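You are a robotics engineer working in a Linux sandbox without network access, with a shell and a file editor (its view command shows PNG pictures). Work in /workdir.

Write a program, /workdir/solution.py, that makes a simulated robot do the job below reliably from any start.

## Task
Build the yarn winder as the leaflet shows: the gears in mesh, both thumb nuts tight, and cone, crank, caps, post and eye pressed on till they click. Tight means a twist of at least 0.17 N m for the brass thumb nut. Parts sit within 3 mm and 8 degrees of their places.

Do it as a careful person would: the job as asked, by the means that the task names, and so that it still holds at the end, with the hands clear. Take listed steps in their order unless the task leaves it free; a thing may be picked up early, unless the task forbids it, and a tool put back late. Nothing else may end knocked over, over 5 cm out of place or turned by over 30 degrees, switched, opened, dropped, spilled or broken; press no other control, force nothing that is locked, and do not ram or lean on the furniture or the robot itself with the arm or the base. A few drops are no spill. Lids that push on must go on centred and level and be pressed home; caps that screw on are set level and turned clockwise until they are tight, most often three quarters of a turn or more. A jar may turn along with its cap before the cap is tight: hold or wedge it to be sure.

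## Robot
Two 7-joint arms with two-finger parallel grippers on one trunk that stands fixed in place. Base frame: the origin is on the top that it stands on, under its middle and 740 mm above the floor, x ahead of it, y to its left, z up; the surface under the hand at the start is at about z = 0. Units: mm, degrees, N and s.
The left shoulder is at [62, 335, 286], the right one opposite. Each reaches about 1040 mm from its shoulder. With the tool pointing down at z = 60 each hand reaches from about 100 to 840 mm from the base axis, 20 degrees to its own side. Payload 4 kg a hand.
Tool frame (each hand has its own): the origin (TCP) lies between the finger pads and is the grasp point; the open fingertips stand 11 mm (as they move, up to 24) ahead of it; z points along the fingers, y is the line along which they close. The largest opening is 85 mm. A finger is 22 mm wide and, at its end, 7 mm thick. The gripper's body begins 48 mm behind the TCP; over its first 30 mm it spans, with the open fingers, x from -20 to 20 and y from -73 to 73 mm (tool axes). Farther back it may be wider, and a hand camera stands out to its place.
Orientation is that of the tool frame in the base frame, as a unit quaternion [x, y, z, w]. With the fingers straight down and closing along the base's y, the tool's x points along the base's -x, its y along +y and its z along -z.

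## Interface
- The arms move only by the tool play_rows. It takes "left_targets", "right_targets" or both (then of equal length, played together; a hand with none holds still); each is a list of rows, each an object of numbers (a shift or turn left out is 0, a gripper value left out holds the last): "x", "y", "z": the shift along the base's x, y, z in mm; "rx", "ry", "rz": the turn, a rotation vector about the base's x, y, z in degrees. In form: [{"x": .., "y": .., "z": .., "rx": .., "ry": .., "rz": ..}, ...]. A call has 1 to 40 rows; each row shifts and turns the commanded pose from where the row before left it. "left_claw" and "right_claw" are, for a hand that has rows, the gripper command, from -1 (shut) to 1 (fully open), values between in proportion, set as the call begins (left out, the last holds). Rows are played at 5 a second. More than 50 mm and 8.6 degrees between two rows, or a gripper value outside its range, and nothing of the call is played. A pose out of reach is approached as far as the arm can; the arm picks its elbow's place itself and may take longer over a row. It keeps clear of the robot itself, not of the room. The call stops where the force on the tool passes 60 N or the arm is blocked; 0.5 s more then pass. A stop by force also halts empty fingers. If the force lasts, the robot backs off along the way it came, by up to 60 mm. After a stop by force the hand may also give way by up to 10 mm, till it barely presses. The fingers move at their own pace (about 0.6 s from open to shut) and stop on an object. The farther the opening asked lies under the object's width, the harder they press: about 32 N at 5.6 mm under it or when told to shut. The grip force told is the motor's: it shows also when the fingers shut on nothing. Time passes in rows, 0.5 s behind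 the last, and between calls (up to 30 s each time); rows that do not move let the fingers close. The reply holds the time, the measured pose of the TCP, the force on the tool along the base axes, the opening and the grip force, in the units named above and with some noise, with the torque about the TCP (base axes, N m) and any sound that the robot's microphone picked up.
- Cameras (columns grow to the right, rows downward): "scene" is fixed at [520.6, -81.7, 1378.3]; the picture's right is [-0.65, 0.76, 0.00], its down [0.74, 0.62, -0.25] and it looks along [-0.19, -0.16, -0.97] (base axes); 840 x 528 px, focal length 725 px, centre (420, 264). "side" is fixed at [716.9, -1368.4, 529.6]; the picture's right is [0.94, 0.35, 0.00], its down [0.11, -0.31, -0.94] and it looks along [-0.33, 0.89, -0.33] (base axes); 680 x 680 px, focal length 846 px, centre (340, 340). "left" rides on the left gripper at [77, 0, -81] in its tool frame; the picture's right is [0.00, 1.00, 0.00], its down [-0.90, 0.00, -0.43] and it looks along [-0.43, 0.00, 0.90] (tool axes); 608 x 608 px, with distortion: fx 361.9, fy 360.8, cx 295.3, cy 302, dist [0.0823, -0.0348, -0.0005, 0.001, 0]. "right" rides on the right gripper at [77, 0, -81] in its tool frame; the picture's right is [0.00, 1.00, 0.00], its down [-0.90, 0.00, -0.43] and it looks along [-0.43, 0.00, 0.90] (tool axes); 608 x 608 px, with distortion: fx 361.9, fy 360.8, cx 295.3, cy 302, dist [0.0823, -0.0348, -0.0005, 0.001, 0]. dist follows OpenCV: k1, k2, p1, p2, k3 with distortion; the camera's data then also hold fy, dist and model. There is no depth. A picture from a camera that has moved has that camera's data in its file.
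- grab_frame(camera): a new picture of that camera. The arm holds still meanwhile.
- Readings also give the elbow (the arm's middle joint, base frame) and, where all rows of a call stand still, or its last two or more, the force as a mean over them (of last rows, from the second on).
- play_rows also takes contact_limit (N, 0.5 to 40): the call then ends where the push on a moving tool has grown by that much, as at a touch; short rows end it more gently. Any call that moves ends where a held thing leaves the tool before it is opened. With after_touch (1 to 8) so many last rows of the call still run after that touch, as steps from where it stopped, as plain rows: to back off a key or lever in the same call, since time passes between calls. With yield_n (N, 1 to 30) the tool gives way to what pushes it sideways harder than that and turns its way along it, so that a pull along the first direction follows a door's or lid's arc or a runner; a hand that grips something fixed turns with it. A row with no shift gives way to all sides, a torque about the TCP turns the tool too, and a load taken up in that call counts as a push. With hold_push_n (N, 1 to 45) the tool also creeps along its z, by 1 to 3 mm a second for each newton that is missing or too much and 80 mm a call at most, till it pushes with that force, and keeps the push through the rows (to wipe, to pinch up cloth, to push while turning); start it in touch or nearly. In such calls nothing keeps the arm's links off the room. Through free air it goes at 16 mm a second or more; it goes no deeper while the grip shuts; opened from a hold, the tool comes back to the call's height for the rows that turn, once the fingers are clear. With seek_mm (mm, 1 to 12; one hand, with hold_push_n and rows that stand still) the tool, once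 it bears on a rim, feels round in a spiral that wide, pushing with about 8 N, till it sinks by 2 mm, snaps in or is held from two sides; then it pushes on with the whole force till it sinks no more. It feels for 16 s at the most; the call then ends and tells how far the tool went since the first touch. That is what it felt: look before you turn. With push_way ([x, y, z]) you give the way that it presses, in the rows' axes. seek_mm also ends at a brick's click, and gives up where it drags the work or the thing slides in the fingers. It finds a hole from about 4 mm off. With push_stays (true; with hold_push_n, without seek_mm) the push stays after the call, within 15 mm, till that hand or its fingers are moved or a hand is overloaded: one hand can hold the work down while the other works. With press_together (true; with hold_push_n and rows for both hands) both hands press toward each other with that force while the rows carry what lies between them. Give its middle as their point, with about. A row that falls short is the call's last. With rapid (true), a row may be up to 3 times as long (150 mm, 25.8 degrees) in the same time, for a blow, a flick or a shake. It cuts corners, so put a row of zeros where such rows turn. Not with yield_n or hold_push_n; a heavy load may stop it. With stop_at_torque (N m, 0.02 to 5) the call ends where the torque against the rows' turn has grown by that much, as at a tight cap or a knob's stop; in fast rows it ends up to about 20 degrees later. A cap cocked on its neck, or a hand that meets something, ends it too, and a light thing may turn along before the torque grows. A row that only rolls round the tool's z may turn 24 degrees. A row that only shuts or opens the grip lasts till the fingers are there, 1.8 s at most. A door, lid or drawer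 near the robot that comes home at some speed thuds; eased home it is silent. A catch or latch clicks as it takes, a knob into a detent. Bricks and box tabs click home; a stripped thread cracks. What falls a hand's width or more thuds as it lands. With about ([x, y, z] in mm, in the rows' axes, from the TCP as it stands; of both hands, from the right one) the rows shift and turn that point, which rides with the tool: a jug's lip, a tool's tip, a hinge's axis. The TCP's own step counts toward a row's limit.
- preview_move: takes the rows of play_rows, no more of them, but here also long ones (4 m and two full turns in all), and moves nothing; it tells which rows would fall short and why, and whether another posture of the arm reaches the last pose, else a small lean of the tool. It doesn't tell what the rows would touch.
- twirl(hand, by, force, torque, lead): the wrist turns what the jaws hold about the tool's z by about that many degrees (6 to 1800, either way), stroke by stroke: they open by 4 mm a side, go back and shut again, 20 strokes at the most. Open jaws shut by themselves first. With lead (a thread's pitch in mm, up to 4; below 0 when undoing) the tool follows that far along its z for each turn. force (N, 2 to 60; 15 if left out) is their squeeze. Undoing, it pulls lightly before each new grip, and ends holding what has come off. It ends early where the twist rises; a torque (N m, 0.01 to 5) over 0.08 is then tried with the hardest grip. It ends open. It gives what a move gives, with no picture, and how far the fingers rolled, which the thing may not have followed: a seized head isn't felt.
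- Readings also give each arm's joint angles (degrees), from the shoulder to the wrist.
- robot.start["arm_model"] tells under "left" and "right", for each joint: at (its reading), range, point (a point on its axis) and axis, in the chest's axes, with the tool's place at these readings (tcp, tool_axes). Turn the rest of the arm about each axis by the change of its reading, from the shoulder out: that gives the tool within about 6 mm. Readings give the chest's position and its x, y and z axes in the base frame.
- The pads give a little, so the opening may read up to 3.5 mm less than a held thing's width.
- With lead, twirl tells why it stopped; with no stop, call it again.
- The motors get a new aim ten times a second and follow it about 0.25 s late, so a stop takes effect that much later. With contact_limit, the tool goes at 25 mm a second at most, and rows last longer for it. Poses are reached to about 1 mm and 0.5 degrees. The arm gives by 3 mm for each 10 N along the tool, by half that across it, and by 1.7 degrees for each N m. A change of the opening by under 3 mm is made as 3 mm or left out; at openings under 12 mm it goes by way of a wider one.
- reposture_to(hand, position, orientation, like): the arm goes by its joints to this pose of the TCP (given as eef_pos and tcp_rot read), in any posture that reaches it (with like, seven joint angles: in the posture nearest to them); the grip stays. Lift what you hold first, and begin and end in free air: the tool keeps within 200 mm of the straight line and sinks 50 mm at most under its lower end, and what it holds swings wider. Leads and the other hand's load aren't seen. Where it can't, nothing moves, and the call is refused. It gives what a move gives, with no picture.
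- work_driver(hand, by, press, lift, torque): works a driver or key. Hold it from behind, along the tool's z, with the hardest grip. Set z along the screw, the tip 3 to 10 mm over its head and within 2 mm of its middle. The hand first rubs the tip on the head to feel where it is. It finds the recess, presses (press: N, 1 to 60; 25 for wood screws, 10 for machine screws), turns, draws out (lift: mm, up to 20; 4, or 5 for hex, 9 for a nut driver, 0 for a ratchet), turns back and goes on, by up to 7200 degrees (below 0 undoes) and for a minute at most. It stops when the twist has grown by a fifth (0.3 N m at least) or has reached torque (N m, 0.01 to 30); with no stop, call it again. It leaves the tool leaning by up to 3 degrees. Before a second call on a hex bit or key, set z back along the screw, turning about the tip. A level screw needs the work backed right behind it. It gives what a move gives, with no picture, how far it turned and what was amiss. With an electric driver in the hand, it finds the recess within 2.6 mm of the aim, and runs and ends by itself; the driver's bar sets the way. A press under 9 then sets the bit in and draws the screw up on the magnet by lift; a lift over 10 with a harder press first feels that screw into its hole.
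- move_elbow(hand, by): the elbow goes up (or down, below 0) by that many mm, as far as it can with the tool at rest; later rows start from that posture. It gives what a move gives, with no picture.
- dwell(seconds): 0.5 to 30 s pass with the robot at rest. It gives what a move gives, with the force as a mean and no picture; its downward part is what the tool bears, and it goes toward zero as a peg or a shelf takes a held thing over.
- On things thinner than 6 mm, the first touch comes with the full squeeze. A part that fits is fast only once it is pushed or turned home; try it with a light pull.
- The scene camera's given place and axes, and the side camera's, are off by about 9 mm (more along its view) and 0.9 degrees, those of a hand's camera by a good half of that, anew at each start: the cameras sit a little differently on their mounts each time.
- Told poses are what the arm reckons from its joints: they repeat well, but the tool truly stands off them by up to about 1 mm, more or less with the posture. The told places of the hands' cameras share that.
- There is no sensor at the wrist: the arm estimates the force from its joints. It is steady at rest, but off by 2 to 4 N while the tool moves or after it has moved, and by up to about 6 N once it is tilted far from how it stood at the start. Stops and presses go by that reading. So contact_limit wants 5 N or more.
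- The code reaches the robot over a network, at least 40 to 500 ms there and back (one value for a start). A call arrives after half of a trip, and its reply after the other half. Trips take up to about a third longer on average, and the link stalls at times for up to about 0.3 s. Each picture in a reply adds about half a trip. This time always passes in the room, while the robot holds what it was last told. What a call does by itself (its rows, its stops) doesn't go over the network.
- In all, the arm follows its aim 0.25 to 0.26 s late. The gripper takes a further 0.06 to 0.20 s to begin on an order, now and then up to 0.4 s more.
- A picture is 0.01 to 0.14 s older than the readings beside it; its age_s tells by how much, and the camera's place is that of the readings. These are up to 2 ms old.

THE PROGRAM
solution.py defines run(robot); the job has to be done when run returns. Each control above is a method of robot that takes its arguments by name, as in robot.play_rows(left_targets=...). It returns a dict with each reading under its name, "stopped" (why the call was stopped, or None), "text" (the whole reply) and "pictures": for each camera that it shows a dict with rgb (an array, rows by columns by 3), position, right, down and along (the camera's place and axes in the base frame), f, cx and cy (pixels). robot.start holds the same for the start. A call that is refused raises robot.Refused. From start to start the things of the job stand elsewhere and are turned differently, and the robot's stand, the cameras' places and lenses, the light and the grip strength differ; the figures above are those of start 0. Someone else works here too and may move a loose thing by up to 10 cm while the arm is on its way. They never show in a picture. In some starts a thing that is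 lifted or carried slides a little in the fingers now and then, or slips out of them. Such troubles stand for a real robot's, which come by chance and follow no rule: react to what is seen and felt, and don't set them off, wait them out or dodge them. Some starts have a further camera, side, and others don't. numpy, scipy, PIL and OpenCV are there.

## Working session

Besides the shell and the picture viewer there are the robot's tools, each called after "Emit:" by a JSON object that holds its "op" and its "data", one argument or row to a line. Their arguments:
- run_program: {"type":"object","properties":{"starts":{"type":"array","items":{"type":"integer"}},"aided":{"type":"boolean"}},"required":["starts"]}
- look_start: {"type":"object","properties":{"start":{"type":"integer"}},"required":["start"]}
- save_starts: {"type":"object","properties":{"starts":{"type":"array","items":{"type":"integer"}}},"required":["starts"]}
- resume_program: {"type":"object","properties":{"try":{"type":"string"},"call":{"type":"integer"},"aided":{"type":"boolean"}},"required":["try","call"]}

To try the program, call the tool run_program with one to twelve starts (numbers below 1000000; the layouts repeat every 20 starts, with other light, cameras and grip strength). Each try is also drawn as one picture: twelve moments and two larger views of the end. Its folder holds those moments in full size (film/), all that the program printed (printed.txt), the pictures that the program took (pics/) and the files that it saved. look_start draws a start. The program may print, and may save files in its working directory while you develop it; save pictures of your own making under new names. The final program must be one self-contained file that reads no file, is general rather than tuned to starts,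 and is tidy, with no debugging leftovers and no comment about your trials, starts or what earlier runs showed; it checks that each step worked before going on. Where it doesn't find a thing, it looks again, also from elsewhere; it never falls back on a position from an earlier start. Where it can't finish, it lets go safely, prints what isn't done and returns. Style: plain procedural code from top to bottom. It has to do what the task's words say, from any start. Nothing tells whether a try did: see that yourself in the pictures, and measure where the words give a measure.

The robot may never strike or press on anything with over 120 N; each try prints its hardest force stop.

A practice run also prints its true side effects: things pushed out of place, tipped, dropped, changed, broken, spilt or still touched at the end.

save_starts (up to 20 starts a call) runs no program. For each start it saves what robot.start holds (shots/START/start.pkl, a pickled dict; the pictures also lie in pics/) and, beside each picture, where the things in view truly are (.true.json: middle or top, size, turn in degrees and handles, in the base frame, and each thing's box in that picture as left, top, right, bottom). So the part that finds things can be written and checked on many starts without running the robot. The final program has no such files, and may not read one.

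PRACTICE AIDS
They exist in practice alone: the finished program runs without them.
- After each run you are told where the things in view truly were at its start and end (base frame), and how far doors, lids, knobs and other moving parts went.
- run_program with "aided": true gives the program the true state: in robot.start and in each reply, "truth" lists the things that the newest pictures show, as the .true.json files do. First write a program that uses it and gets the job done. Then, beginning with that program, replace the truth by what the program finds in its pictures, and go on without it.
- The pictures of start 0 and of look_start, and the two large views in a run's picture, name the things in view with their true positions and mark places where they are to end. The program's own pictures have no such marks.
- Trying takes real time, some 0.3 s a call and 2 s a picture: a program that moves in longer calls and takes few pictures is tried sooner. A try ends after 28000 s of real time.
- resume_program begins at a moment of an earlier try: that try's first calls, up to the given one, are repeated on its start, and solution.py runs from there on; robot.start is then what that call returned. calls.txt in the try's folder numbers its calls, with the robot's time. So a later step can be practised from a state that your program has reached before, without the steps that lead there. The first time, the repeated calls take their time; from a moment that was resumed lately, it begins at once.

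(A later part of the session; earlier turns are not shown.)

View /workdir/v/a.png

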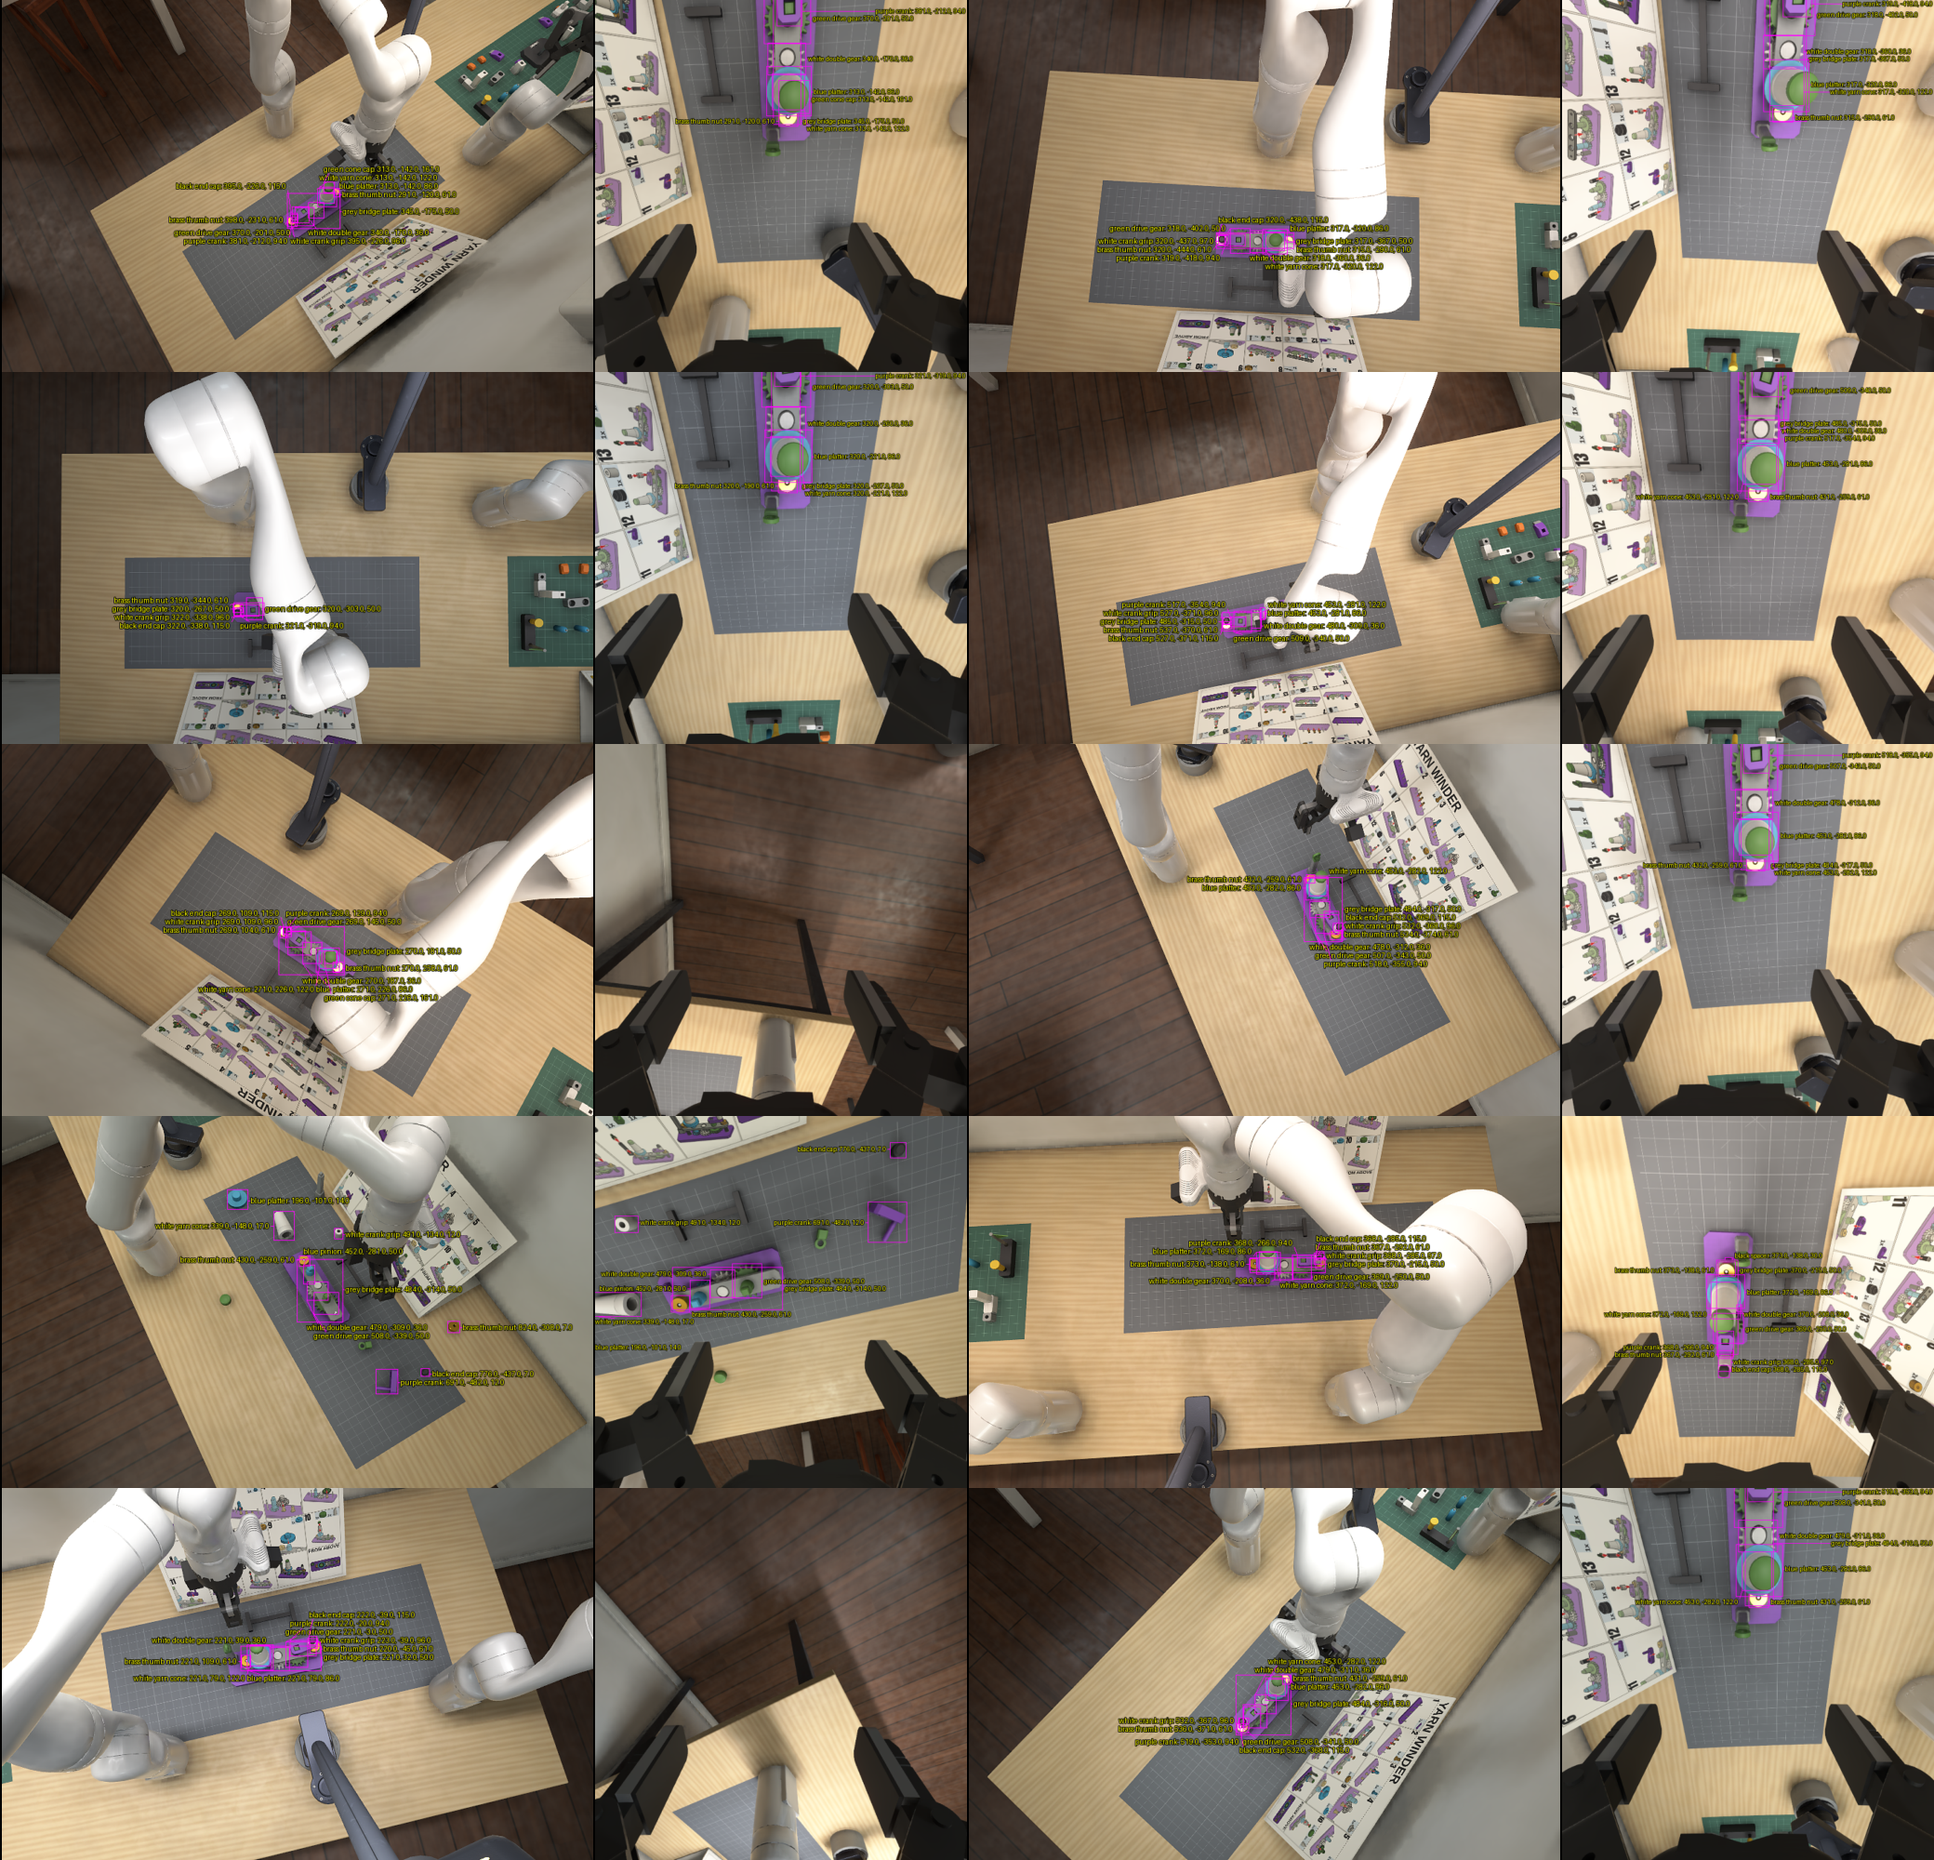

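View /workdir/runs/035_start314/film.png

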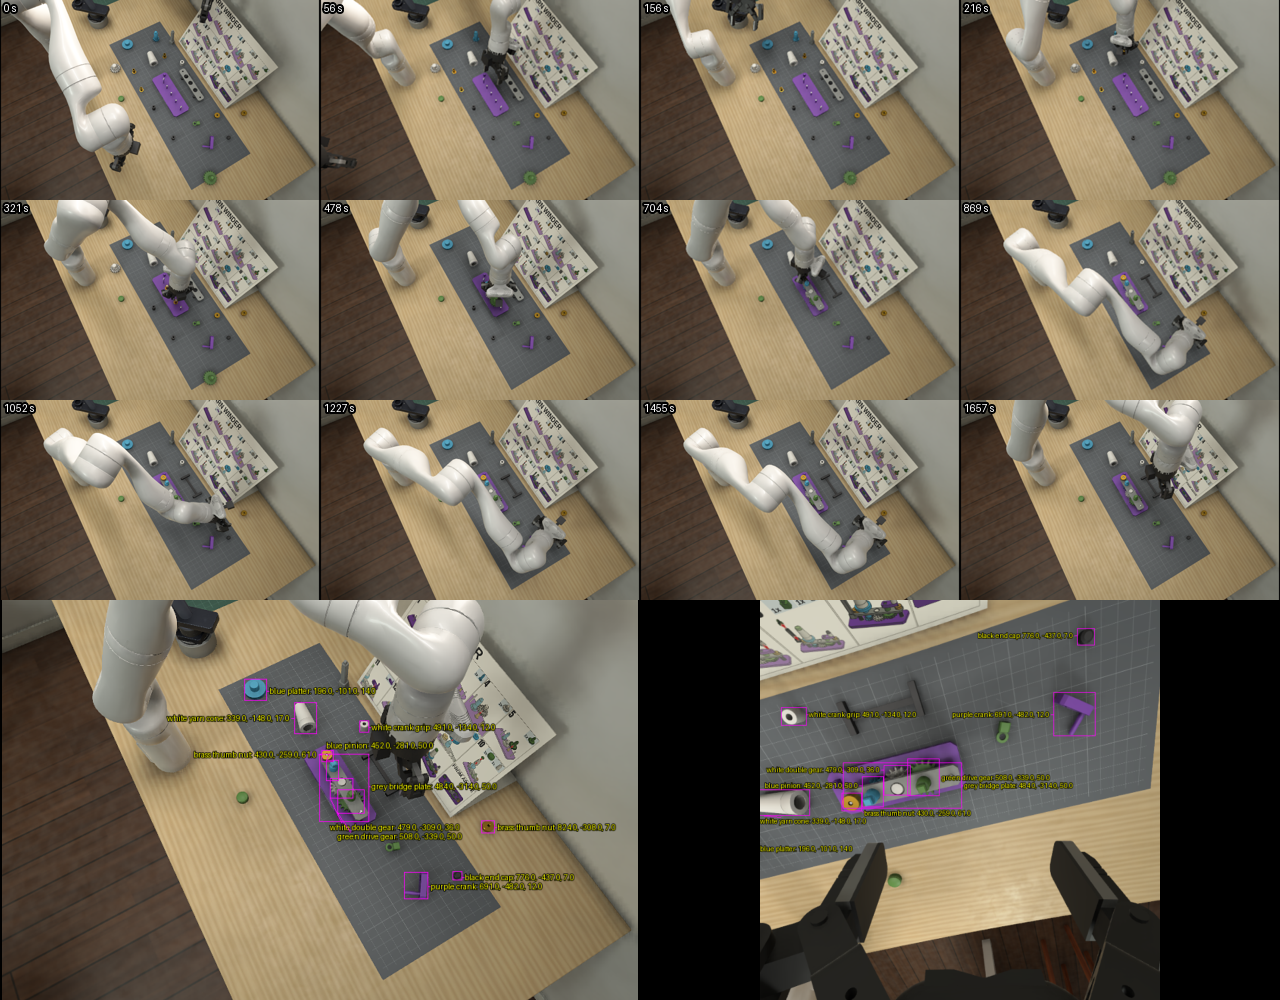

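```bash
cd /workdir; cat src/h_handle.py; cat t85.py; cat dev/debug.py
```

```text
# ---------------------------------------------------------------- taking and setting down

def reach(hand, goal, width=None, work=None):
    """Travels to a pose; where that fails, the pose of the work there is not planned again."""
    if not travel(hand, goal, width):
        world.barred.append((hand, goal if work is None else work))
        raise Setback(f"the {hand} arm found no way")


def grip(part, hand, grasp):
    """Goes in along the fingers and shuts them on a part."""
    goal, before = part.T @ grasp.G, tool(hand)
    go_straight(hand, goal, contact_limit=10)
    if is_at(hand, goal):
        set_jaws(hand, 0)
    log("grip", part.kind, hand, "tilt", grasp.tilt, step_between(goal, tool(hand)), readings(hand))  #D
    if not -4 < opening(hand) - grasp.hold.width < 3:
        set_jaws(hand, grasp.opening)
        go_straight(hand, before)
        world.barred.append((hand, goal))
        raise Setback(f"the grip on the {part.kind} failed")
    in_hand = inv(tool(hand)) @ part.T
    part.in_hand = pose((0, -apply(in_hand, grasp.hold.point)[1], 0)) @ in_hand
    part.hand, part.width, part.grasp, part.attitude = hand, grasp.hold.width, grasp, attitude_of(part)


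def take(part, hand, grasp):
    """Looks at a part from close by, grips it and lifts it. Leaves it if it stands other than was planned for."""
    distance, planned = stand_off(part.kind, grasp), part.T @ grasp.G
    reach(hand, backed(planned, distance), grasp.opening, planned)
    if is_wound_up(hand, backed(planned, distance)):
        log("wound up", hand, joints(hand).round())  #D
        change_posture(hand)
        reach(hand, backed(planned, distance), grasp.opening, planned)
    view = photograph(hand)
    look_at_loose_part(part, view)
    keep("take_" + part.kind, view, part.T[:3, 3], 150, 2)  #D
    if norm(step_between(planned, part.T @ grasp.G)) > 9:
        return False
    go_straight(hand, backed(part.T @ grasp.G, distance - 12), grasp.opening)
    grip(part, hand, grasp)
    cloud, boxes = obstacles(), part_boxes(part.kind)
    heights = [height for height in (35, 50, 65, 80) if clearance(boxes, raised(part.T, height), cloud) > 5]
    go_straight(hand, raised(tool(hand), min(heights, default=35)))
    return True


def look_at_held_part(part, view):
    """Measures how a part sits in the fingers, where it may have slid or swung."""
    frame, reaches = view.tool @ pose(apply(part.in_hand, part.grasp.hold.point)), (9, 5, 3, 2, 1.5)
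    fits = [fit_thing(part, [view], (1.5, 0.4, 0.3, 0, 0, 2), frame=frame, reaches=reaches[skip:]) for skip in (0, 2)]
    T, score = max(fits, key=lambda fit: fit[1])
    first = step_between(part.in_hand, inv(view.tool) @ T), score  #D
    best = score * (1.35 if norm(T[:3, 3] - part.T[:3, 3]) < 2 else 1.1)
    needed = best  #D
    for slide, swing in ((0, 0), (4, 0), (-4, 0), (0, 8), (0, -8), (0, 18), (0, -18), (9, 0)):
        start = frame @ pose((0, 0, slide), (0, swing, 0)) @ inv(frame) @ part.T
        other, other_score = fit_thing(part, [view], (3, 0.4, 3, 0, 6, 5), start, frame=frame, reaches=reaches)
        if not slide and not swing: second = step_between(part.in_hand, inv(view.tool) @ other), other_score  #D
        other_score -= 0.006 * np.degrees(np.arccos(min(other[:3, 2] @ part.T[:3, 2], 1)))
        if other_score > best:
            T, best = other, other_score
    log("in hand", part.kind, first[0], "%.2f" % first[1], *(["USED", step_between(part.in_hand, inv(view.tool) @ T), "%.2f" % best] if best > needed else ["loose %.2f" % second[1]]))  #D
    part.T, part.in_hand = T, inv(view.tool) @ T


def set_down(part, T):
    """Brings a held part to rest on the table at pose T."""
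    hand, let_go_at = part.hand, release(part.kind, T, part.grasp.G, part.width)
    reach(hand, raised(let_go_at, 30) @ inv(part.in_hand), work=let_go_at @ part.grasp.G)
    view = photograph(hand)
    look_at_held_part(part, view)
    keep("down_" + part.kind, view, part.T[:3, 3], 150, 2)  #D
    goal = let_go_at @ inv(part.in_hand)
    goal = raised(goal, max(2.5 - above_table(hand_boxes(part.width), goal), 0))
    go_straight(hand, raised(goal, 8))
    go_straight(hand, raised(goal, -2), pace=3, contact_limit=5)
    log("set down", part.kind, step_between(T, part.T), readings(hand))  #D
    part.hand, part.T = None, T
    set_jaws(hand, part.grasp.opening)
    go_straight(hand, backed(tool(hand), stand_off(part.kind, part.grasp)))


def put_aside(part):
    """Sets a held part down at a free place: upright if its grasp allows, else as it lay, and at worst where it is."""
    hand = part.hand
    for attitude in (np.eye(4), part.attitude):
        for T in itertools.islice(places_to_set_down(part, hand, part.grasp, attitude), 4):
            if travel(hand, raised(release(part.kind, T, part.grasp.G, part.width), 30) @ inv(part.in_hand)):
                return set_down(part, T)
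    let_go(part)


def let_go(part):
    """Lowers a held part till it touches something, opens the fingers and draws them back."""
    hand, height = part.hand, apply(part.T, SHAPES[part.kind].corners)[:, 2].min()
    go_straight(hand, raised(tool(hand), -height - 2), pace=6, contact_limit=6)
    part.hand = None
    lose(part)
    set_jaws(hand, part.grasp.opening)
    go_straight(hand, backed(tool(hand), stand_off(part.kind, part.grasp)))


def shove(part):
    """Pushes a part that can't be gripped into the open, and looks where it has got to."""
    plan, world.barred = shove_plan(part), []
    if plan:
        hand, start, shift = plan
        log("shove", part.kind, hand, fmt(part.T), fmt(start), shift)  #D
        reach(hand, backed(start, 60), 0, start)
        go_straight(hand, start, 0, contact_limit=8)
        if is_at(hand, start):
            go_straight(hand, pose(shift) @ start, pace=5, contact_limit=7)
            part.T = pose(tool(hand)[:3, 3] - start[:3, 3]) @ part.T
        log("shoved", step_between(start, tool(hand)), readings(hand))  #D
        go_straight(hand, pose(-2 * unit(shift)) @ tool(hand))
        go_straight(hand, backed(tool(hand), 60))
    lose(part)
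    raise Setback(f"the {part.kind} lay where no grip was possible")


def move_to_better_place(part):
    """Stands a part up in good reach, or else clears a neighbour away from it, or else shoves it."""
    plan = detour_plan(part) or detour_plan(part, 5)
    for other in [] if plan else parts_in_the_way(part):
        plan = detour_plan(other)
        if plan:
            part = other
            break
    if not plan:
        return shove(part)
    hand, grasp, T = plan
    log("detour", part.kind, hand, grasp.tilt, fmt(part.T), "to", fmt(T))  #D
    if take(part, hand, grasp):
        set_down(part, T)


def is_on_winder(part):
    return np.all(np.abs(apply(inv(world.base.T) @ part.T, SHAPES[part.kind].middle)[:2]) < (120, 50))


def fetch(step):
    """Gets a part for the step into a hand that can build it in; one that has fallen on the winder goes first."""
    for _ in range(8):
        seat_costs, parts = {}, loose_parts(step.kind)
        parts = list(filter(is_on_winder, parts)) or parts
        plans = [direct_plan(step, part, part.T, seat_costs) + (part,) for part in parts]
        cost, hand, grasp, part = min(plans, key=lambda plan: plan[0])
        if cost == np.inf:
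            move_to_better_place(part)
        elif take(part, hand, grasp):
            return part
    raise Setback(f"the {step.kind} could not be brought to hand")


exec(open("t70.py").read().split("if __name__=='__main__':\n    load_state('runs/032")[0])
def carry_test(path,t_before,stepname):
    load_state(path); M=moves(os.path.dirname(path)); m=[m for m in M if m[4]<=t_before][-1]
    world.robot.q={h:m[2][h][0] for h in HANDS}; world.now=world.robot.reply()
    Z=[]; pr=world.robot.play_rows
    def play_rows(**k):
        h='left' if 'left_targets' in k else 'right'
        if held_by(h): Z.append(tool(h)[:3,3]+np.cumsum([[r['x'],r['y'],r['z']] for r in k[h+'_targets']],axis=0))
        return pr(**k)
    world.robot.play_rows=play_rows
    print(go([s for s in STEPS if s.name==stepname]))
    for P in Z:
        if len(P)>6: print(len(P),P[::max(len(P)//8,1)].round().astype(int).tolist())
if __name__=='__main__':
    carry_test(sys.argv[1],float(sys.argv[2]),sys.argv[3])
import time as _time, pickle as _pickle
np.set_printoptions(precision=1, suppress=True, linewidth=200)
def log(*a):
    with open('log.txt','a') as f: print(f"[{world.now['time']:.0f}s c{world.calls} p{len(world.shots)}]", *a, file=f)
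def fmt(T):
    return f"({T[0,3]:.1f},{T[1,3]:.1f},{T[2,3]:.1f}) yaw {heading(T[:3,0]):.1f} lean {lean(T):.1f}"
def overlay(view, things, centre=None, half=100, zoom=3):
    c = np.array([304, 304]) if centre is None else np.round(project(view, np.array(centre, float))).astype(int)
    M = np.float32([[zoom, 0, (half - c[0]) * zoom], [0, zoom, (half - c[1]) * zoom]])
    im = cv2.warpAffine(view.rgb, M, (int(2 * half * zoom), int(2 * half * zoom)), flags=cv2.INTER_CUBIC)
    if things:
        for p in visible_edges(view, things, [])[1]:
            cv2.circle(im, tuple(np.round(((p - c + half) * zoom) * 16).astype(int)), 12, (255, 0, 0), -1, cv2.LINE_AA, 4)
    return im
def keep(name, view, centre=None, half=100, zoom=3, more=[]):
    if hasattr(view, 'rec'): view.rec.tag = (name, [(t.kind, t.T.copy(), t.hand) for t in world.things], dict(world.mounts))
    cv2.imwrite(f"o{len(world.shots):03d}_{name.replace(' ','_')}.jpg", overlay(view, world.things + more, centre, half, zoom)[..., ::-1], [1, 92])
def readings(hand):
    r = world.now
    return f"F {r.get(hand+'_mean force', r[hand+'_ft_force'])} M {r[hand+'_torque']} w {r[hand+'_gripper_width']} g {r[hand+'_grip_force']}"
def said():
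    return ' | '.join(l for l in world.now['text'].split('\n') if not l.startswith(('left_', 'right_', 'chest', 'time', 'left joints', 'right joints')))
def dump_shots():
    _pickle.dump([{k: x for k, x in vars(v).items() if k in ('name','told','lens','dist','rgb','tool','opening','tag','truth','joints')} for v in world.shots], open('shots.pkl', 'wb'))
LIMIT = [220, 2500]
def note_shot(view, reply):
    view.truth = reply.get('truth'); view.rec = Record(**{k: x for k, x in vars(view).items() if k in ('name','told','lens','dist','rgb','tool','opening','truth')}); world.shots.append(view.rec)
    if len(world.shots) > LIMIT[0] or world.calls > LIMIT[1]: raise KeyboardInterrupt('dev budget')
def save_state(name):
    d = {k:v for k,v in vars(world).items() if k not in('robot','shots','now','postures','first_views','backdrop')}
    d['first_views'] = {n: Record(**{k: x for k, x in vars(v).items() if k in ('name','told','lens','dist','size','clear','tool','opening')}) for n, v in world.first_views.items()}
    d['count'] = len(world.shots) + world.calls
    _pickle.dump(d, open(f'state_{name.replace(" ","_")}_{world.setbacks}.pkl','wb'))
_run = run
def run(robot):
    t0 = _time.time()
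    try: _run(robot)
    finally:
        log('END real %.0f cpu %.0f' % (_time.time() - t0, _time.process_time()))
        if DUMP: dump_shots()
DUMP = True
def note_call(control, arguments):
    with open('moves.pkl','ab') as f: _pickle.dump((control, arguments, {h:(joints(h), tool(h)) for h in HANDS}, world.now['stopped'], world.now['time']), f)
```

```bash
cd /workdir; cat t70.py | head -60; cat t65.py | head -50; ls -d runs/*start{14,34,54,114,134}; ls runs/032_start134/state*nut*; cat src/d_arms.py
```

```text
exec(open("t65.py").read().split("if __name__=='__main__':\n  for")[0])
def moves(d):
    f=open(d+'/moves.pkl','rb'); M=[]
    while True:
        try: M.append(pickle.load(f))
        except EOFError: return M
np.set_printoptions(precision=1,suppress=True,linewidth=200)
if __name__=='__main__':
    load_state('runs/032_start120/state_cone_0.pkl'); M=moves('runs/032_start120')
    world.robot.q={h:M[-2][2][h][0] for h in HANDS}; world.now=world.robot.reply()
    part=loose_parts('cone')[0]; part.T=pose((2.3,-3.4,0))@part.T; part.hand='right'; part.in_hand=inv(tool('right'))@part.T; part.width=33.5; world.robot.w['right']=33.9
    world.robot.q={h:M[-1][2][h][0] for h in HANDS}; world.now=world.robot.reply(); part.T=tool('right')@part.in_hand
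    cloud=obstacles(); T=tool('right')
    print(fmt(T),room_at('right',T,cloud,33.9),headroom(T,33.9),link_room('right',joints('right')),arms_apart('right',joints('right')),fmt(in_the_open('right',T,cloud,33.9)))
    G=raised(pose((169.1,57.9,20.9))@spin(60)@pose(-part.T[:3,3])@part.T,30)@inv(part.in_hand)
    print(fmt(G),easiest_posture('right',G),room_at('right',G,cloud,33.9),headroom(G,33.9),fmt(in_the_open('right',G,cloud,33.9)))
    t0=time.time(); n=0
    for legs in routes('right',G,cloud,33.9):
        P=[T]+[x for l in legs for x in l]; n+=1
        rooms=np.array([room_at('right',x,cloud,33.9) for x in P[::2]]); i=rooms.argmin()
        print(n,len(P),is_free('right',P,cloud,33.9),rooms.min().round(),fmt(P[2*i]),2*i,'%.1f'%(time.time()-t0))
        if n>12: break
    print(n,time.time()-t0)
exec(open("t63.py").read().split("if __name__=='__main__':\n    load_state")[0])
def fake_survey(n):
    LOG.append('STEP survey 0 call'); parts=loose_parts(); world.things=all_but(*parts); note_room(); fails=0
    for hand in sorted(HANDS, key=lambda hand: abs(norm(world.arms[hand].shoulder - world.base.T[:3, 3]) - 520)):
        views=[]
        def worth(view):
            corners = in_sight(view, project(view, apply(world.base.T, SHAPES["base"].hulls[0])), 25)
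            return (0.05 + corners.mean()) * novelty(view, views)
        for i in range(3):
            v=look_down(world.base.T[:3,3],135,worth,[hand]); views+=[v] if v else []; fails+=v is None
    wanted=likely_places()
    for i in range(n):
        target,view=look_where_wanted(wanted,250); fails+=view is None
        wanted*=(1-0.5*around(target,90))*(1-0.8*shown(view) if view else 1)
    world.things+=parts; note_room(); return fails
def state_of(n):
    import glob
    c=[p for p in sorted(glob.glob('runs/*/state_first_bush*.pkl')) if int(p.split('start')[1].split('/')[0])%20==n]
    return c[-1] if c else None
if __name__=='__main__':
  for a in sys.argv[1:]:
    p=a if a.endswith('pkl') else state_of(int(a)) if a.isdigit() else f'runs/{a}/state_first_bush_0.pkl'
    if not p: print(a,'no state'); continue
    load_state(p); f=fake_survey(int(os.environ.get('SURVEY',8))); t=world.robot.t
    print(a,missing_kinds() or '',f'survey fails {f} t {t:.0f}',go([s for s in STEPS if s.name not in world.built and s.kind not in missing_kinds() and not (s.on!='base' and step_for(s.on).kind in missing_kinds())]),flush=True)
runs/030_start114
runs/032_start134
runs/032_start134/state_first_nut_0.pkl
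runs/032_start134/state_second_nut_0.pkl
runs/032_start134/state_second_nut_1.pkl
# ---------------------------------------------------------------- the arms and their room

def tool(hand):
    turn = Rotation.from_quat(world.now[hand + "_tcp_rot"]).as_rotvec(degrees=True)
    return pose(world.now[hand + "_eef_pos"], turn)


def joints(hand):
    return np.array(world.now[hand + "_joint angles"], float)


def opening(hand):
    return world.now[hand + "_gripper_width"]


def other_hand(hand):
    return HANDS[1 - HANDS.index(hand)]


def read_arm(start, hand):
    model, chest = start["arm_model"][hand], np.array(start["chest position"])
    arm = Record(at=np.array(model["at"]), limits=np.array(model["range"]), points=np.array(model["point"]) + chest,
                 axes=unit(np.array(model["axis"])), tcp=np.array(model["tcp"]) + chest,
                 tool_axes=np.array(model["tool_axes"]).T)
    arm.crosses = [np.cross(np.eye(3), axis) for axis in arm.axes]
    points, axes, tools = forward(arm, np.zeros((1, 7)))
    arm.signs = np.sign(np.where(np.arange(7) % 2, axes[0, :, 1], axes[0, :, 2]))
    arm.stretched = tools[0, :3, :3]
    arm.lengths = np.diff(points[0, [1, 3, 5, 7], 2])
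    arm.shoulder = np.r_[points[0, 0, :2], points[0, 1, 2]]
    return arm


def forward(arm, Q):
    """For rows of joint angles: the joints' points and the TCP, the joints' axes, and the tool poses."""
    R, shift = np.tile(np.eye(3), (len(Q), 1, 1)), np.zeros((len(Q), 3))
    angles = np.radians(Q - arm.at)[:, :, None, None]
    points, axes = [], []
    for i in range(7):
        points.append(R @ arm.points[i] + shift)
        axes.append(R @ arm.axes[i])
        K = arm.crosses[i]
        R = R @ (np.eye(3) + np.sin(angles[:, i]) * K + (1 - np.cos(angles[:, i])) * (K @ K))
        shift = points[-1] - R @ arm.points[i]
    points.append(R @ arm.tcp + shift)
    tools = np.tile(np.eye(4), (len(Q), 1, 1))
    tools[:, :3, :3], tools[:, :3, 3] = R @ arm.tool_axes, points[-1]
    return np.stack(points, axis=1), np.stack(axes, axis=1), tools


def converge(arm, Q, T, bounded=False):
    """Corrects joint angles till they give pose T, and tells which do. If bounded, joints stop at their ends."""
    free = np.ones((len(Q), 7, 1))
    for _ in range(5):
        points, axes, tools = forward(arm, Q)
        turn = Rotation.from_matrix(T[:3, :3] @ tools[:, :3, :3].transpose(0, 2, 1)).as_rotvec()
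        miss = np.c_[T[:3, 3] - points[:, 7], 300 * turn]
        J = free * np.concatenate([np.cross(axes, points[:, 7:] - points[:, :7]), 300 * axes], axis=2)
        Q = Q + np.degrees(J @ np.linalg.solve(J.transpose(0, 2, 1) @ J + 100 * np.eye(6), miss[..., None]))[..., 0]
        if bounded:
            free, Q = free * (joint_room(arm, Q) >= 0)[..., None], np.clip(Q, *arm.limits.T)
    return wrap(Q), norm(miss, axis=1) < 2


def ball_joint(R, flipped):
    angles = np.degrees(np.c_[np.arctan2(R[:, 1, 2], R[:, 0, 2]), np.arccos(np.clip(R[:, 2, 2], -1, 1)),
                              np.arctan2(R[:, 2, 1], -R[:, 2, 0])])
    return angles * (1, -1, 1) + (180, 0, 180) if flipped else angles


def joint_room(arm, Q):
    return np.minimum(Q - arm.limits[:, 0], arm.limits[:, 1] - Q)


def strain(arm, Q):
    """How awkward postures are: near a joint's limit, stretched out, or twisted."""
    room = joint_room(arm, Q)
    twists = np.maximum(40 - room[:, ::2], 0).sum(axis=1) + 0.15 * np.abs(Q[:, [2, 4]]).sum(axis=1)
    return twists + 2 * np.maximum(15 - room[:, 1::2], 0).sum(axis=1) + np.maximum(35 - Q[:, 3], 0)


def postures(hand, T):
    """The postures with the elbow up that give tool pose T, the easiest first."""
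    arm = world.arms[hand]
    upper, lower, wrist = arm.lengths
    span = T[:3, 3] - T[:3, 2] * wrist - arm.shoulder
    length = norm(span)
    if not 230 < length < upper + lower - 8 or abs(heading(span)) > 165:
        return np.zeros((0, 7))
    ahead = span / length
    up = unit(np.array([0, 0, 1]) - ahead * ahead[2])
    along = (upper ** 2 - lower ** 2 + length ** 2) / (2 * length)
    swing = np.radians([1, -20, 20, -40, 40])[:, None]
    outward = np.cos(swing) * up + np.sin(swing) * np.cross(ahead, up)
    elbow = along * ahead + np.sqrt(upper ** 2 - along ** 2) * outward
    hinge = unit(np.cross(elbow, span - elbow))
    first, second = (np.stack([np.cross(hinge, z), hinge, z], axis=2) for z in (unit(elbow), unit(span - elbow)))
    bend = np.degrees(np.arccos(np.sum(first[:, :, 2] * second[:, :, 2], axis=1)))
    last = second.transpose(0, 2, 1) @ T[:3, :3] @ arm.stretched.T
    Q = np.vstack([np.c_[ball_joint(first, i), bend, ball_joint(last, j)] for i in (0, 1) for j in (0, 1)])
    Q, exact = converge(arm, Q * arm.signs, T)
    wound_up = np.abs(Q[:, [0, 2]] @ arm.signs[[0, 2]] - heading(span)) > 180
    Q = Q[exact & ~wound_up & (joint_room(arm, Q).min(axis=1) > 3)]
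    return Q[np.argsort(strain(arm, Q))]


def fingertip(width):
    """How far the fingertips stand ahead of the TCP at an opening."""
    return np.sqrt(57.5 ** 2 - (max(width, 11) / 2 - 5.5) ** 2) - 33


def box(x, y, z, rounding=0.0):
    """A box between bounds, with its edges along z rounded: middle, half sizes and rounding."""
    bounds = np.array([x, y, z], float)
    return np.r_[bounds.mean(axis=1), np.abs(bounds[:, 1] - bounds[:, 0]) / 2, rounding]


def finger_boxes(width):
    tip = fingertip(width)
    layers = ((11, 7.5, tip - 9, tip), (11, 13, tip - 38, tip - 7), (14, 22, tip - 38, tip - 23),
              (14, 33, -58, tip - 34))
    return [box((-x, x), (side * width / 2, side * (width / 2 + thick)), (low, high))
            for side in (-1, 1) for x, thick, low, high in layers]


@functools.cache
def hand_boxes(width):
    links = 62 + width * 11 / 85
    return np.array(finger_boxes(width) + [
        box((-20, 20), (-links, links), (-90, -48)), box((-38, 38), (-45, 45), (-100, -70), 36),
        box((-40, 40), (-40, 40), (-240, -95), 40), box((-52, 52), (-52, 52), (-360, -230), 52),
        box((-56, -30), (-19, 19), (-128, -79)), box((63, 100), (-19, 19), (-122, -78)),
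        box((35, 70), (-10, 10), (-130, -100)), box((0, 82), (-46, 46), (-175, -128), 20)])


@functools.cache
def part_boxes(kind):
    corners = SHAPES[kind].corners
    low, high = corners.min(axis=0), corners.max(axis=0)
    round_part = norm(corners[:, :2], axis=1).max() < 1.1 * high[0]
    return np.array([box(*zip(low, high), high[0] * round_part)])


def lowest(boxes, T, normal):
    """The least extent of boxes at pose T along a direction."""
    n = normal @ T[:3, :3]
    half = boxes[:, 3:6] - boxes[:, 6:] * (1, 1, 0)
    return np.min(boxes[:, :3] @ n - half @ np.abs(n) - boxes[:, 6] * norm(n[:2])) + normal @ T[:3, 3]


def clearance(boxes, T, cloud):
    """The distance, up to 30, from boxes at pose T to a cloud of points and to the wall."""
    low, high = (boxes[:, :3] - boxes[:, 3:6]).min(axis=0), (boxes[:, :3] + boxes[:, 3:6]).max(axis=0)
    for i in (1, 0, 2):
        along = cloud @ T[:3, i] - T[:3, 3] @ T[:3, i]
        cloud = cloud[(along > low[i] - 30) & (along < high[i] + 30)]
    local = (cloud - T[:3, 3]) @ T[:3, :3]
    outside = np.maximum(np.abs(local[:, None] - boxes[:, :3]) - boxes[:, 3:6] + boxes[:, 6:] * (1, 1, 0), 0)
    distance = np.hypot(np.maximum(np.hypot(outside[..., 0], outside[..., 1]) - boxes[:, 6], 0), outside[..., 2])
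    return min(distance.min(initial=30), lowest(boxes, T, world.wall[:3]) + world.wall[3])


def above_table(boxes, T):
    return lowest(boxes, T, np.array([0, 0, 1.0]))


def obstacles(*ignored):
    return np.vstack([apply(thing.T, SHAPES[thing.kind].cloud) for thing in all_but(*ignored) if not thing.hand])


def add_thing(kind, T):
    world.things.append(Record(kind=kind, T=T, hand=None))
    return world.things[-1]


def note_room():
    """Keeps what stands tall, for the arms' links to stay off."""
    cloud = obstacles()
    world.tall, world.postures = cloud[cloud[:, 2] > 85][::3], {}


def links(hand, q):
    """Points along the arm from the shoulder to the fingers."""
    points = forward(world.arms[hand], q[None])[0][0, [1, 3, 5, 7]]
    return np.vstack([np.linspace(a, b, 6) for a, b in zip(points, points[1:])])


def off_wall(points):
    return np.min(points @ world.wall[:3]) + world.wall[3]


def link_room(hand, q):
    """How much more room than they need the arm's links have, from the wall and from what stands tall."""
    points, wall_margins = links(hand, q)[3:13], np.clip(np.linspace(102, 62, 10), 70, 88)
    return min(off_wall(points - wall_margins[:, None] * world.wall[:3]), cdist(points, world.tall).min() - 58)


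def is_cut_off(hand, T):
    """Whether pose T lies on the far side of a shoulder that stands too near the wall for the hand to pass."""
    shoulder, along = world.arms[hand].shoulder, np.cross(world.wall[:3], (0, 0, 1))
    return off_wall(shoulder) < 350 and ((T[:3, 3] - shoulder) @ along) * (shoulder @ along) > 0


def easiest_posture(hand, T):
    """The easiest posture for pose T; None if there is none, or if it or the one with the highest elbow has no room."""
    key = (hand, (T * (50, 50, 50, 0.5)).round().astype(int).tobytes())
    if key not in world.postures:
        Q, world.postures[key] = [] if is_cut_off(hand, T) else postures(hand, T), None
        if len(Q) and all(link_room(hand, Q[i]) > 0 for i in {0, forward(world.arms[hand], Q)[0][:, 3, 2].argmax()}):
            world.postures[key] = Q[0]
    return world.postures[key]

ls: cannot access 'runs/*start14': No such file or directory
ls: cannot access 'runs/*start34': No such file or directory
ls: cannot access 'runs/*start54': No such file or directory
```

```bash
cd /workdir; cat src/f_find.py; sed -n '385,470p' runs/035_start314/calls.txt | tr '\n' ';'
```

```text
# ---------------------------------------------------------------- finding the base and the room

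def purple(view):
    return (view.lab[..., 1] - view.lab[..., 2] > 30) & (view.clear > 0)


def spot_base(view):
    """Lays the base's outline over the purple that a view shows. Returns how well it is filled, and its pose."""
    ground = np.stack(np.meshgrid(np.arange(-100, 900, 4), np.arange(-800, 800, 4), [12]), axis=-1)[:, :, 0]
    pixels = project(view, ground)
    cover = sample(np.float32(purple(view)), pixels) * in_sight(view, pixels)
    patch = np.stack(np.meshgrid(np.arange(-136, 137, 4), np.arange(-136, 137, 4), [0]), axis=-1)[:, :, 0]
    best = (0, 0, (0, 0))
    for yaw in range(-180, 0, 3):
        outside = np.max(np.abs(apply(spin(-yaw), patch)[..., :2]) - (110, 40), axis=-1)
        kernel = (outside <= 0) * 1.0 - (np.abs(outside - 14) < 6)
        fill = cv2.filter2D(np.float32(cover), -1, np.float32(kernel / np.sum(outside <= 0)))
        best = max(best, (fill.max(), yaw, np.unravel_index(fill.argmax(), fill.shape)))
    return best[0], pose(ground[best[2]] * (1, 1, 0)) @ spin(best[1])


def find_base():
    """The rough pose of the base. Where the arms hide it, they draw back and all cameras look."""
    best = spot_base(world.first_views["scene"])
    for radius, yaw in ((330, 180), (330, 90), (330, 270), (480, 180)):
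        if best[0] > 0.75:
            break
        for hand in HANDS:
            foot = world.arms[hand].shoulder * (1, 1, 0)
            azimuth = heading(tool(hand)[:3, 3] - foot)
            follow_route(hand, pose(foot) @ spin(azimuth) @ pointing((radius, 0, 380), yaw), None)
        best = max([best] + [spot_base(photograph(name)) for name in ("scene", *HANDS)], key=lambda found: found[0])
    log("base spotted", best[0], fmt(best[1]))  #D
    if best[0] < 0.45:
        raise Setback("the base was not found")
    return best[1]


def lay_out_room():
    """Places the wall, and for now the leaflet, by the base."""
    world.room = world.base.T
    world.wall = np.r_[-world.room[:3, 1], world.room[:3, 1] @ world.room[:3, 3] + 340]
    world.leaflet.T = world.room @ pose((0, 160, 0))
    note_room()


def view_from(hand, T):
    """A stand-in for the view that a hand's camera would have at tool pose T."""
    first = world.first_views[hand]
    return Record(**{**vars(first), "told": T @ inv(first.tool) @ first.told})


def look_down(target, height, worth, hands=HANDS):
    """Takes a picture of a place, from the best viewpoint at a height over it. None if there is no way there."""
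    cloud, options = obstacles(), []
    for hand, yaw, tilt in itertools.product(hands, range(0, 360, 30), (20, 0, -25, -45)):
        T = pointing((0, 0, target[2] + height), yaw, tilt)
        T = pose(target - on_level(view_from(hand, T), [(304, 225)], target[2])[0]) @ T
        cost = effort(hand, [T, raised(T, 50)], 85, cloud, 25) + 30 * (hand != world.last_hand)
        if cost < np.inf:
            options.append((worth(view_from(hand, T)) * np.exp(-cost / 250), hand, T))
    for _, hand, T in sorted(options, key=lambda option: -option[0])[:4]:
        if travel(hand, T, 85):
            return photograph(hand)
    return None


def fit_base(views, spread):
    """Fits the base and the camera's mount together, first by colour and then by edges. Returns the score."""
    for view in views:
        view.outline = cv2.GaussianBlur(np.float32(purple(view)) * 60, (0, 0), 1)[..., None]
    start = world.base.T  #D
    spread = (spread, spread, 0.1, 0, 0, spread / 4)
    T = fit_thing(world.base, views, spread, reaches=(30, 20, 12, 8, 4), calibrate=True, layer="outline")[0]
    world.base.T, score = fit_thing(world.base, views, spread, T, reaches=(4, 3, 2, 1.5, 1.5), calibrate=True)
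    log("fit base", views[0].name, len(views), step_between(start, world.base.T), world.mounts[views[0].name], "%.2f" % score)  #D
    return score


def novelty(view, earlier_views):
    return min([norm(step_between(view.told, earlier.told)[3:]) for earlier in earlier_views] + [110])


def calibrate(hand, base_known):
    """Finds how a hand's camera sits on its mount, from views of the base taken from different sides."""
    views = []

    def worth(view):
        corners = in_sight(view, project(view, apply(world.base.T, SHAPES["base"].hulls[0])), 25)
        return (0.05 + corners.mean()) * novelty(view, views)

    for _ in range(6):
        view = look_down(world.base.T[:3, 3], 135, worth, [hand])
        if view is None:
            break
        fill, T = spot_base(view)
        log("calib view", hand, fmt(view.tool), "fill %.2f" % fill, step_between(world.base.T, T))  #D
        if fill > 0.75 and norm(T[:3, 3] - world.base.T[:3, 3]) > 35:
            views, base_known = [], False
        if fill > 0.75 and not base_known:
            world.base.T = T
        views.append(view)
        if len(views) >= 3:
            world.mounts.pop(hand, None)
            if fit_base(views, 0.3 if base_known else 10) > 0.4:
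                for v in views: keep("calib", v, None, 304, 1)  #D
                return views
    raise Setback(f"the {hand} camera could not be checked on the base")


def find_leaflet(views):
    """Tries the leaflet's outline and panels at all likely places, and fits the best."""
    scores, start = 0, world.room @ pose((0, 165, 0))
    shifts = np.array(list(itertools.product(range(-72, 73, 4), range(-32, 33, 4), [0])))
    for view in views:
        points = visible_edges(view, [Record(kind="leaflet", T=start)], [])[0][::4]
        light = view.lab[..., 0]
        lines = np.minimum(np.hypot(cv2.Sobel(light, -1, 1, 0), cv2.Sobel(light, -1, 0, 1)), 25) * view.clear
        lines = cv2.GaussianBlur(lines, (0, 0), 1.5) - cv2.GaussianBlur(lines, (0, 0), 6)
        if len(points):
            pixels = [project(view, apply(start @ spin(yaw) @ inv(start), points) + shifts[:, None] @ start[:3, :3].T)
                      for yaw in range(-4, 5)]
            scores = scores + np.array([np.sum(sample(lines, p) * in_sight(view, p), axis=1) for p in pixels])
    yaw, shift = np.unravel_index(np.argmax(scores), np.shape(scores))
    start = start @ pose(shifts[shift], (0, 0, yaw - 4))
    world.leaflet.T = fit_thing(world.leaflet, views, (4, 4, 0.1, 0, 0, 1), start, reaches=(4, 2, 1.5))[0]
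    log("leaflet", fmt(inv(world.room) @ start), fmt(inv(world.room) @ world.leaflet.T))  #D
    note_room()


def set_up(robot):
    """Gets to know the arms, the cameras and the room. Returns the pictures taken on the way."""
    vars(world).update(robot=robot, now=robot.start, mounts={}, things=[], barred=[], click_heard=False, last_hand=None,
                       last_seen=None, setbacks=0, winder_lost=False, wall=np.array([-1, 0, 0, 2000]), built={},
                       backdrop=np.nan, vain_plans=0)
    world.calls, world.shots = 0, []  #D
    world.arms = {hand: read_arm(robot.start, hand) for hand in HANDS}
    world.first_views = {name: make_view(name, robot.start["pictures"][name]) for name in ("scene", *HANDS)}
    add_thing("pole", np.eye(4))
    for hand in HANDS:
        add_thing("foot", pose(world.arms[hand].shoulder * (1, 1, 0)))
    note_room()
    world.base = world.built["base"] = add_thing("base", find_base())
    world.leaflet = add_thing("leaflet", np.eye(4))
    lay_out_room()
    first, second = sorted(HANDS, key=lambda hand: abs(norm(world.arms[hand].shoulder - world.base.T[:3, 3]) - 520))
    views = calibrate(first, False)
    lay_out_room()
    views += calibrate(second, True)
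    find_leaflet(views)
    return views
385 867.6 s preview_move;386 869.3 s play_rows;387 869.5 s grab_frame;388 881.7 s grab_frame;389 911.8 s preview_move;390 915.8 s play_rows;391 915.9 s grab_frame;392 916.9 s preview_move;393 920.8 s play_rows;394 921.0 s grab_frame;395 921.4 s preview_move;396 923.1 s play_rows;397 923.2 s grab_frame;398 923.6 s preview_move;399 925.3 s play_rows;400 925.5 s grab_frame;401 939.1 s grab_frame;402 969.3 s preview_move;403 973.2 s play_rows;404 973.3 s grab_frame;405 974.2 s preview_move;406 978.1 s play_rows;407 978.2 s grab_frame;408 978.8 s preview_move;409 980.5 s play_rows;410 980.6 s grab_frame;411 981.0 s preview_move;412 982.0 s play_rows;413 982.1 s grab_frame;414 995.2 s grab_frame;415 1025.3 s preview_move;416 1028.1 s play_rows;417 1028.2 s grab_frame;418 1030.7 s move_elbow;419 1030.9 s preview_move;420 1034.9 s play_rows;421 1035.0 s grab_frame;422 1035.4 s preview_move;423 1037.1 s play_rows;424 1037.2 s grab_frame;425 1037.6 s preview_move;426 1038.7 s play_rows;427 1038.8 s grab_frame;428 1051.6 s grab_frame;429 1081.8 s preview_move;430 1084.4 s play_rows;431 1084.5 s grab_frame;432 1087.5 s move_elbow;433 1087.7 s preview_move;434 1091.7 s play_rows;435 1091.8 s grab_frame;436 1092.3 s preview_move;437 1094.1 s play_rows;438 1094.2 s grab_frame;439 1096.1 s move_elbow;440 1096.2 s preview_move;441 1098.0 s play_rows;442 1098.1 s grab_frame;443 1111.8 s grab_frame;444 1142.0 s preview_move;445 1145.9 s play_rows;446 1146.0 s grab_frame;447 1148.0 s move_elbow;448 1148.2 s preview_move;449 1152.1 s play_rows;450 1152.2 s grab_frame;451 1152.6 s preview_move;452 1154.3 s play_rows;453 1154.4 s grab_frame;454 1154.8 s preview_move;455 1155.9 s play_rows;456 1156.0 s grab_frame;457 1169.4 s grab_frame;458 1199.6 s preview_move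;459 1202.2 s play_rows;460 1202.4 s grab_frame;461 1205.2 s move_elbow;462 1205.5 s preview_move;463 1209.4 s play_rows;464 1209.5 s grab_frame;465 1209.9 s preview_move;466 1211.8 s play_rows;467 1211.9 s grab_frame;468 1213.7 s move_elbow;469 1213.9 s preview_move;470 1215.6 s play_rows;
```

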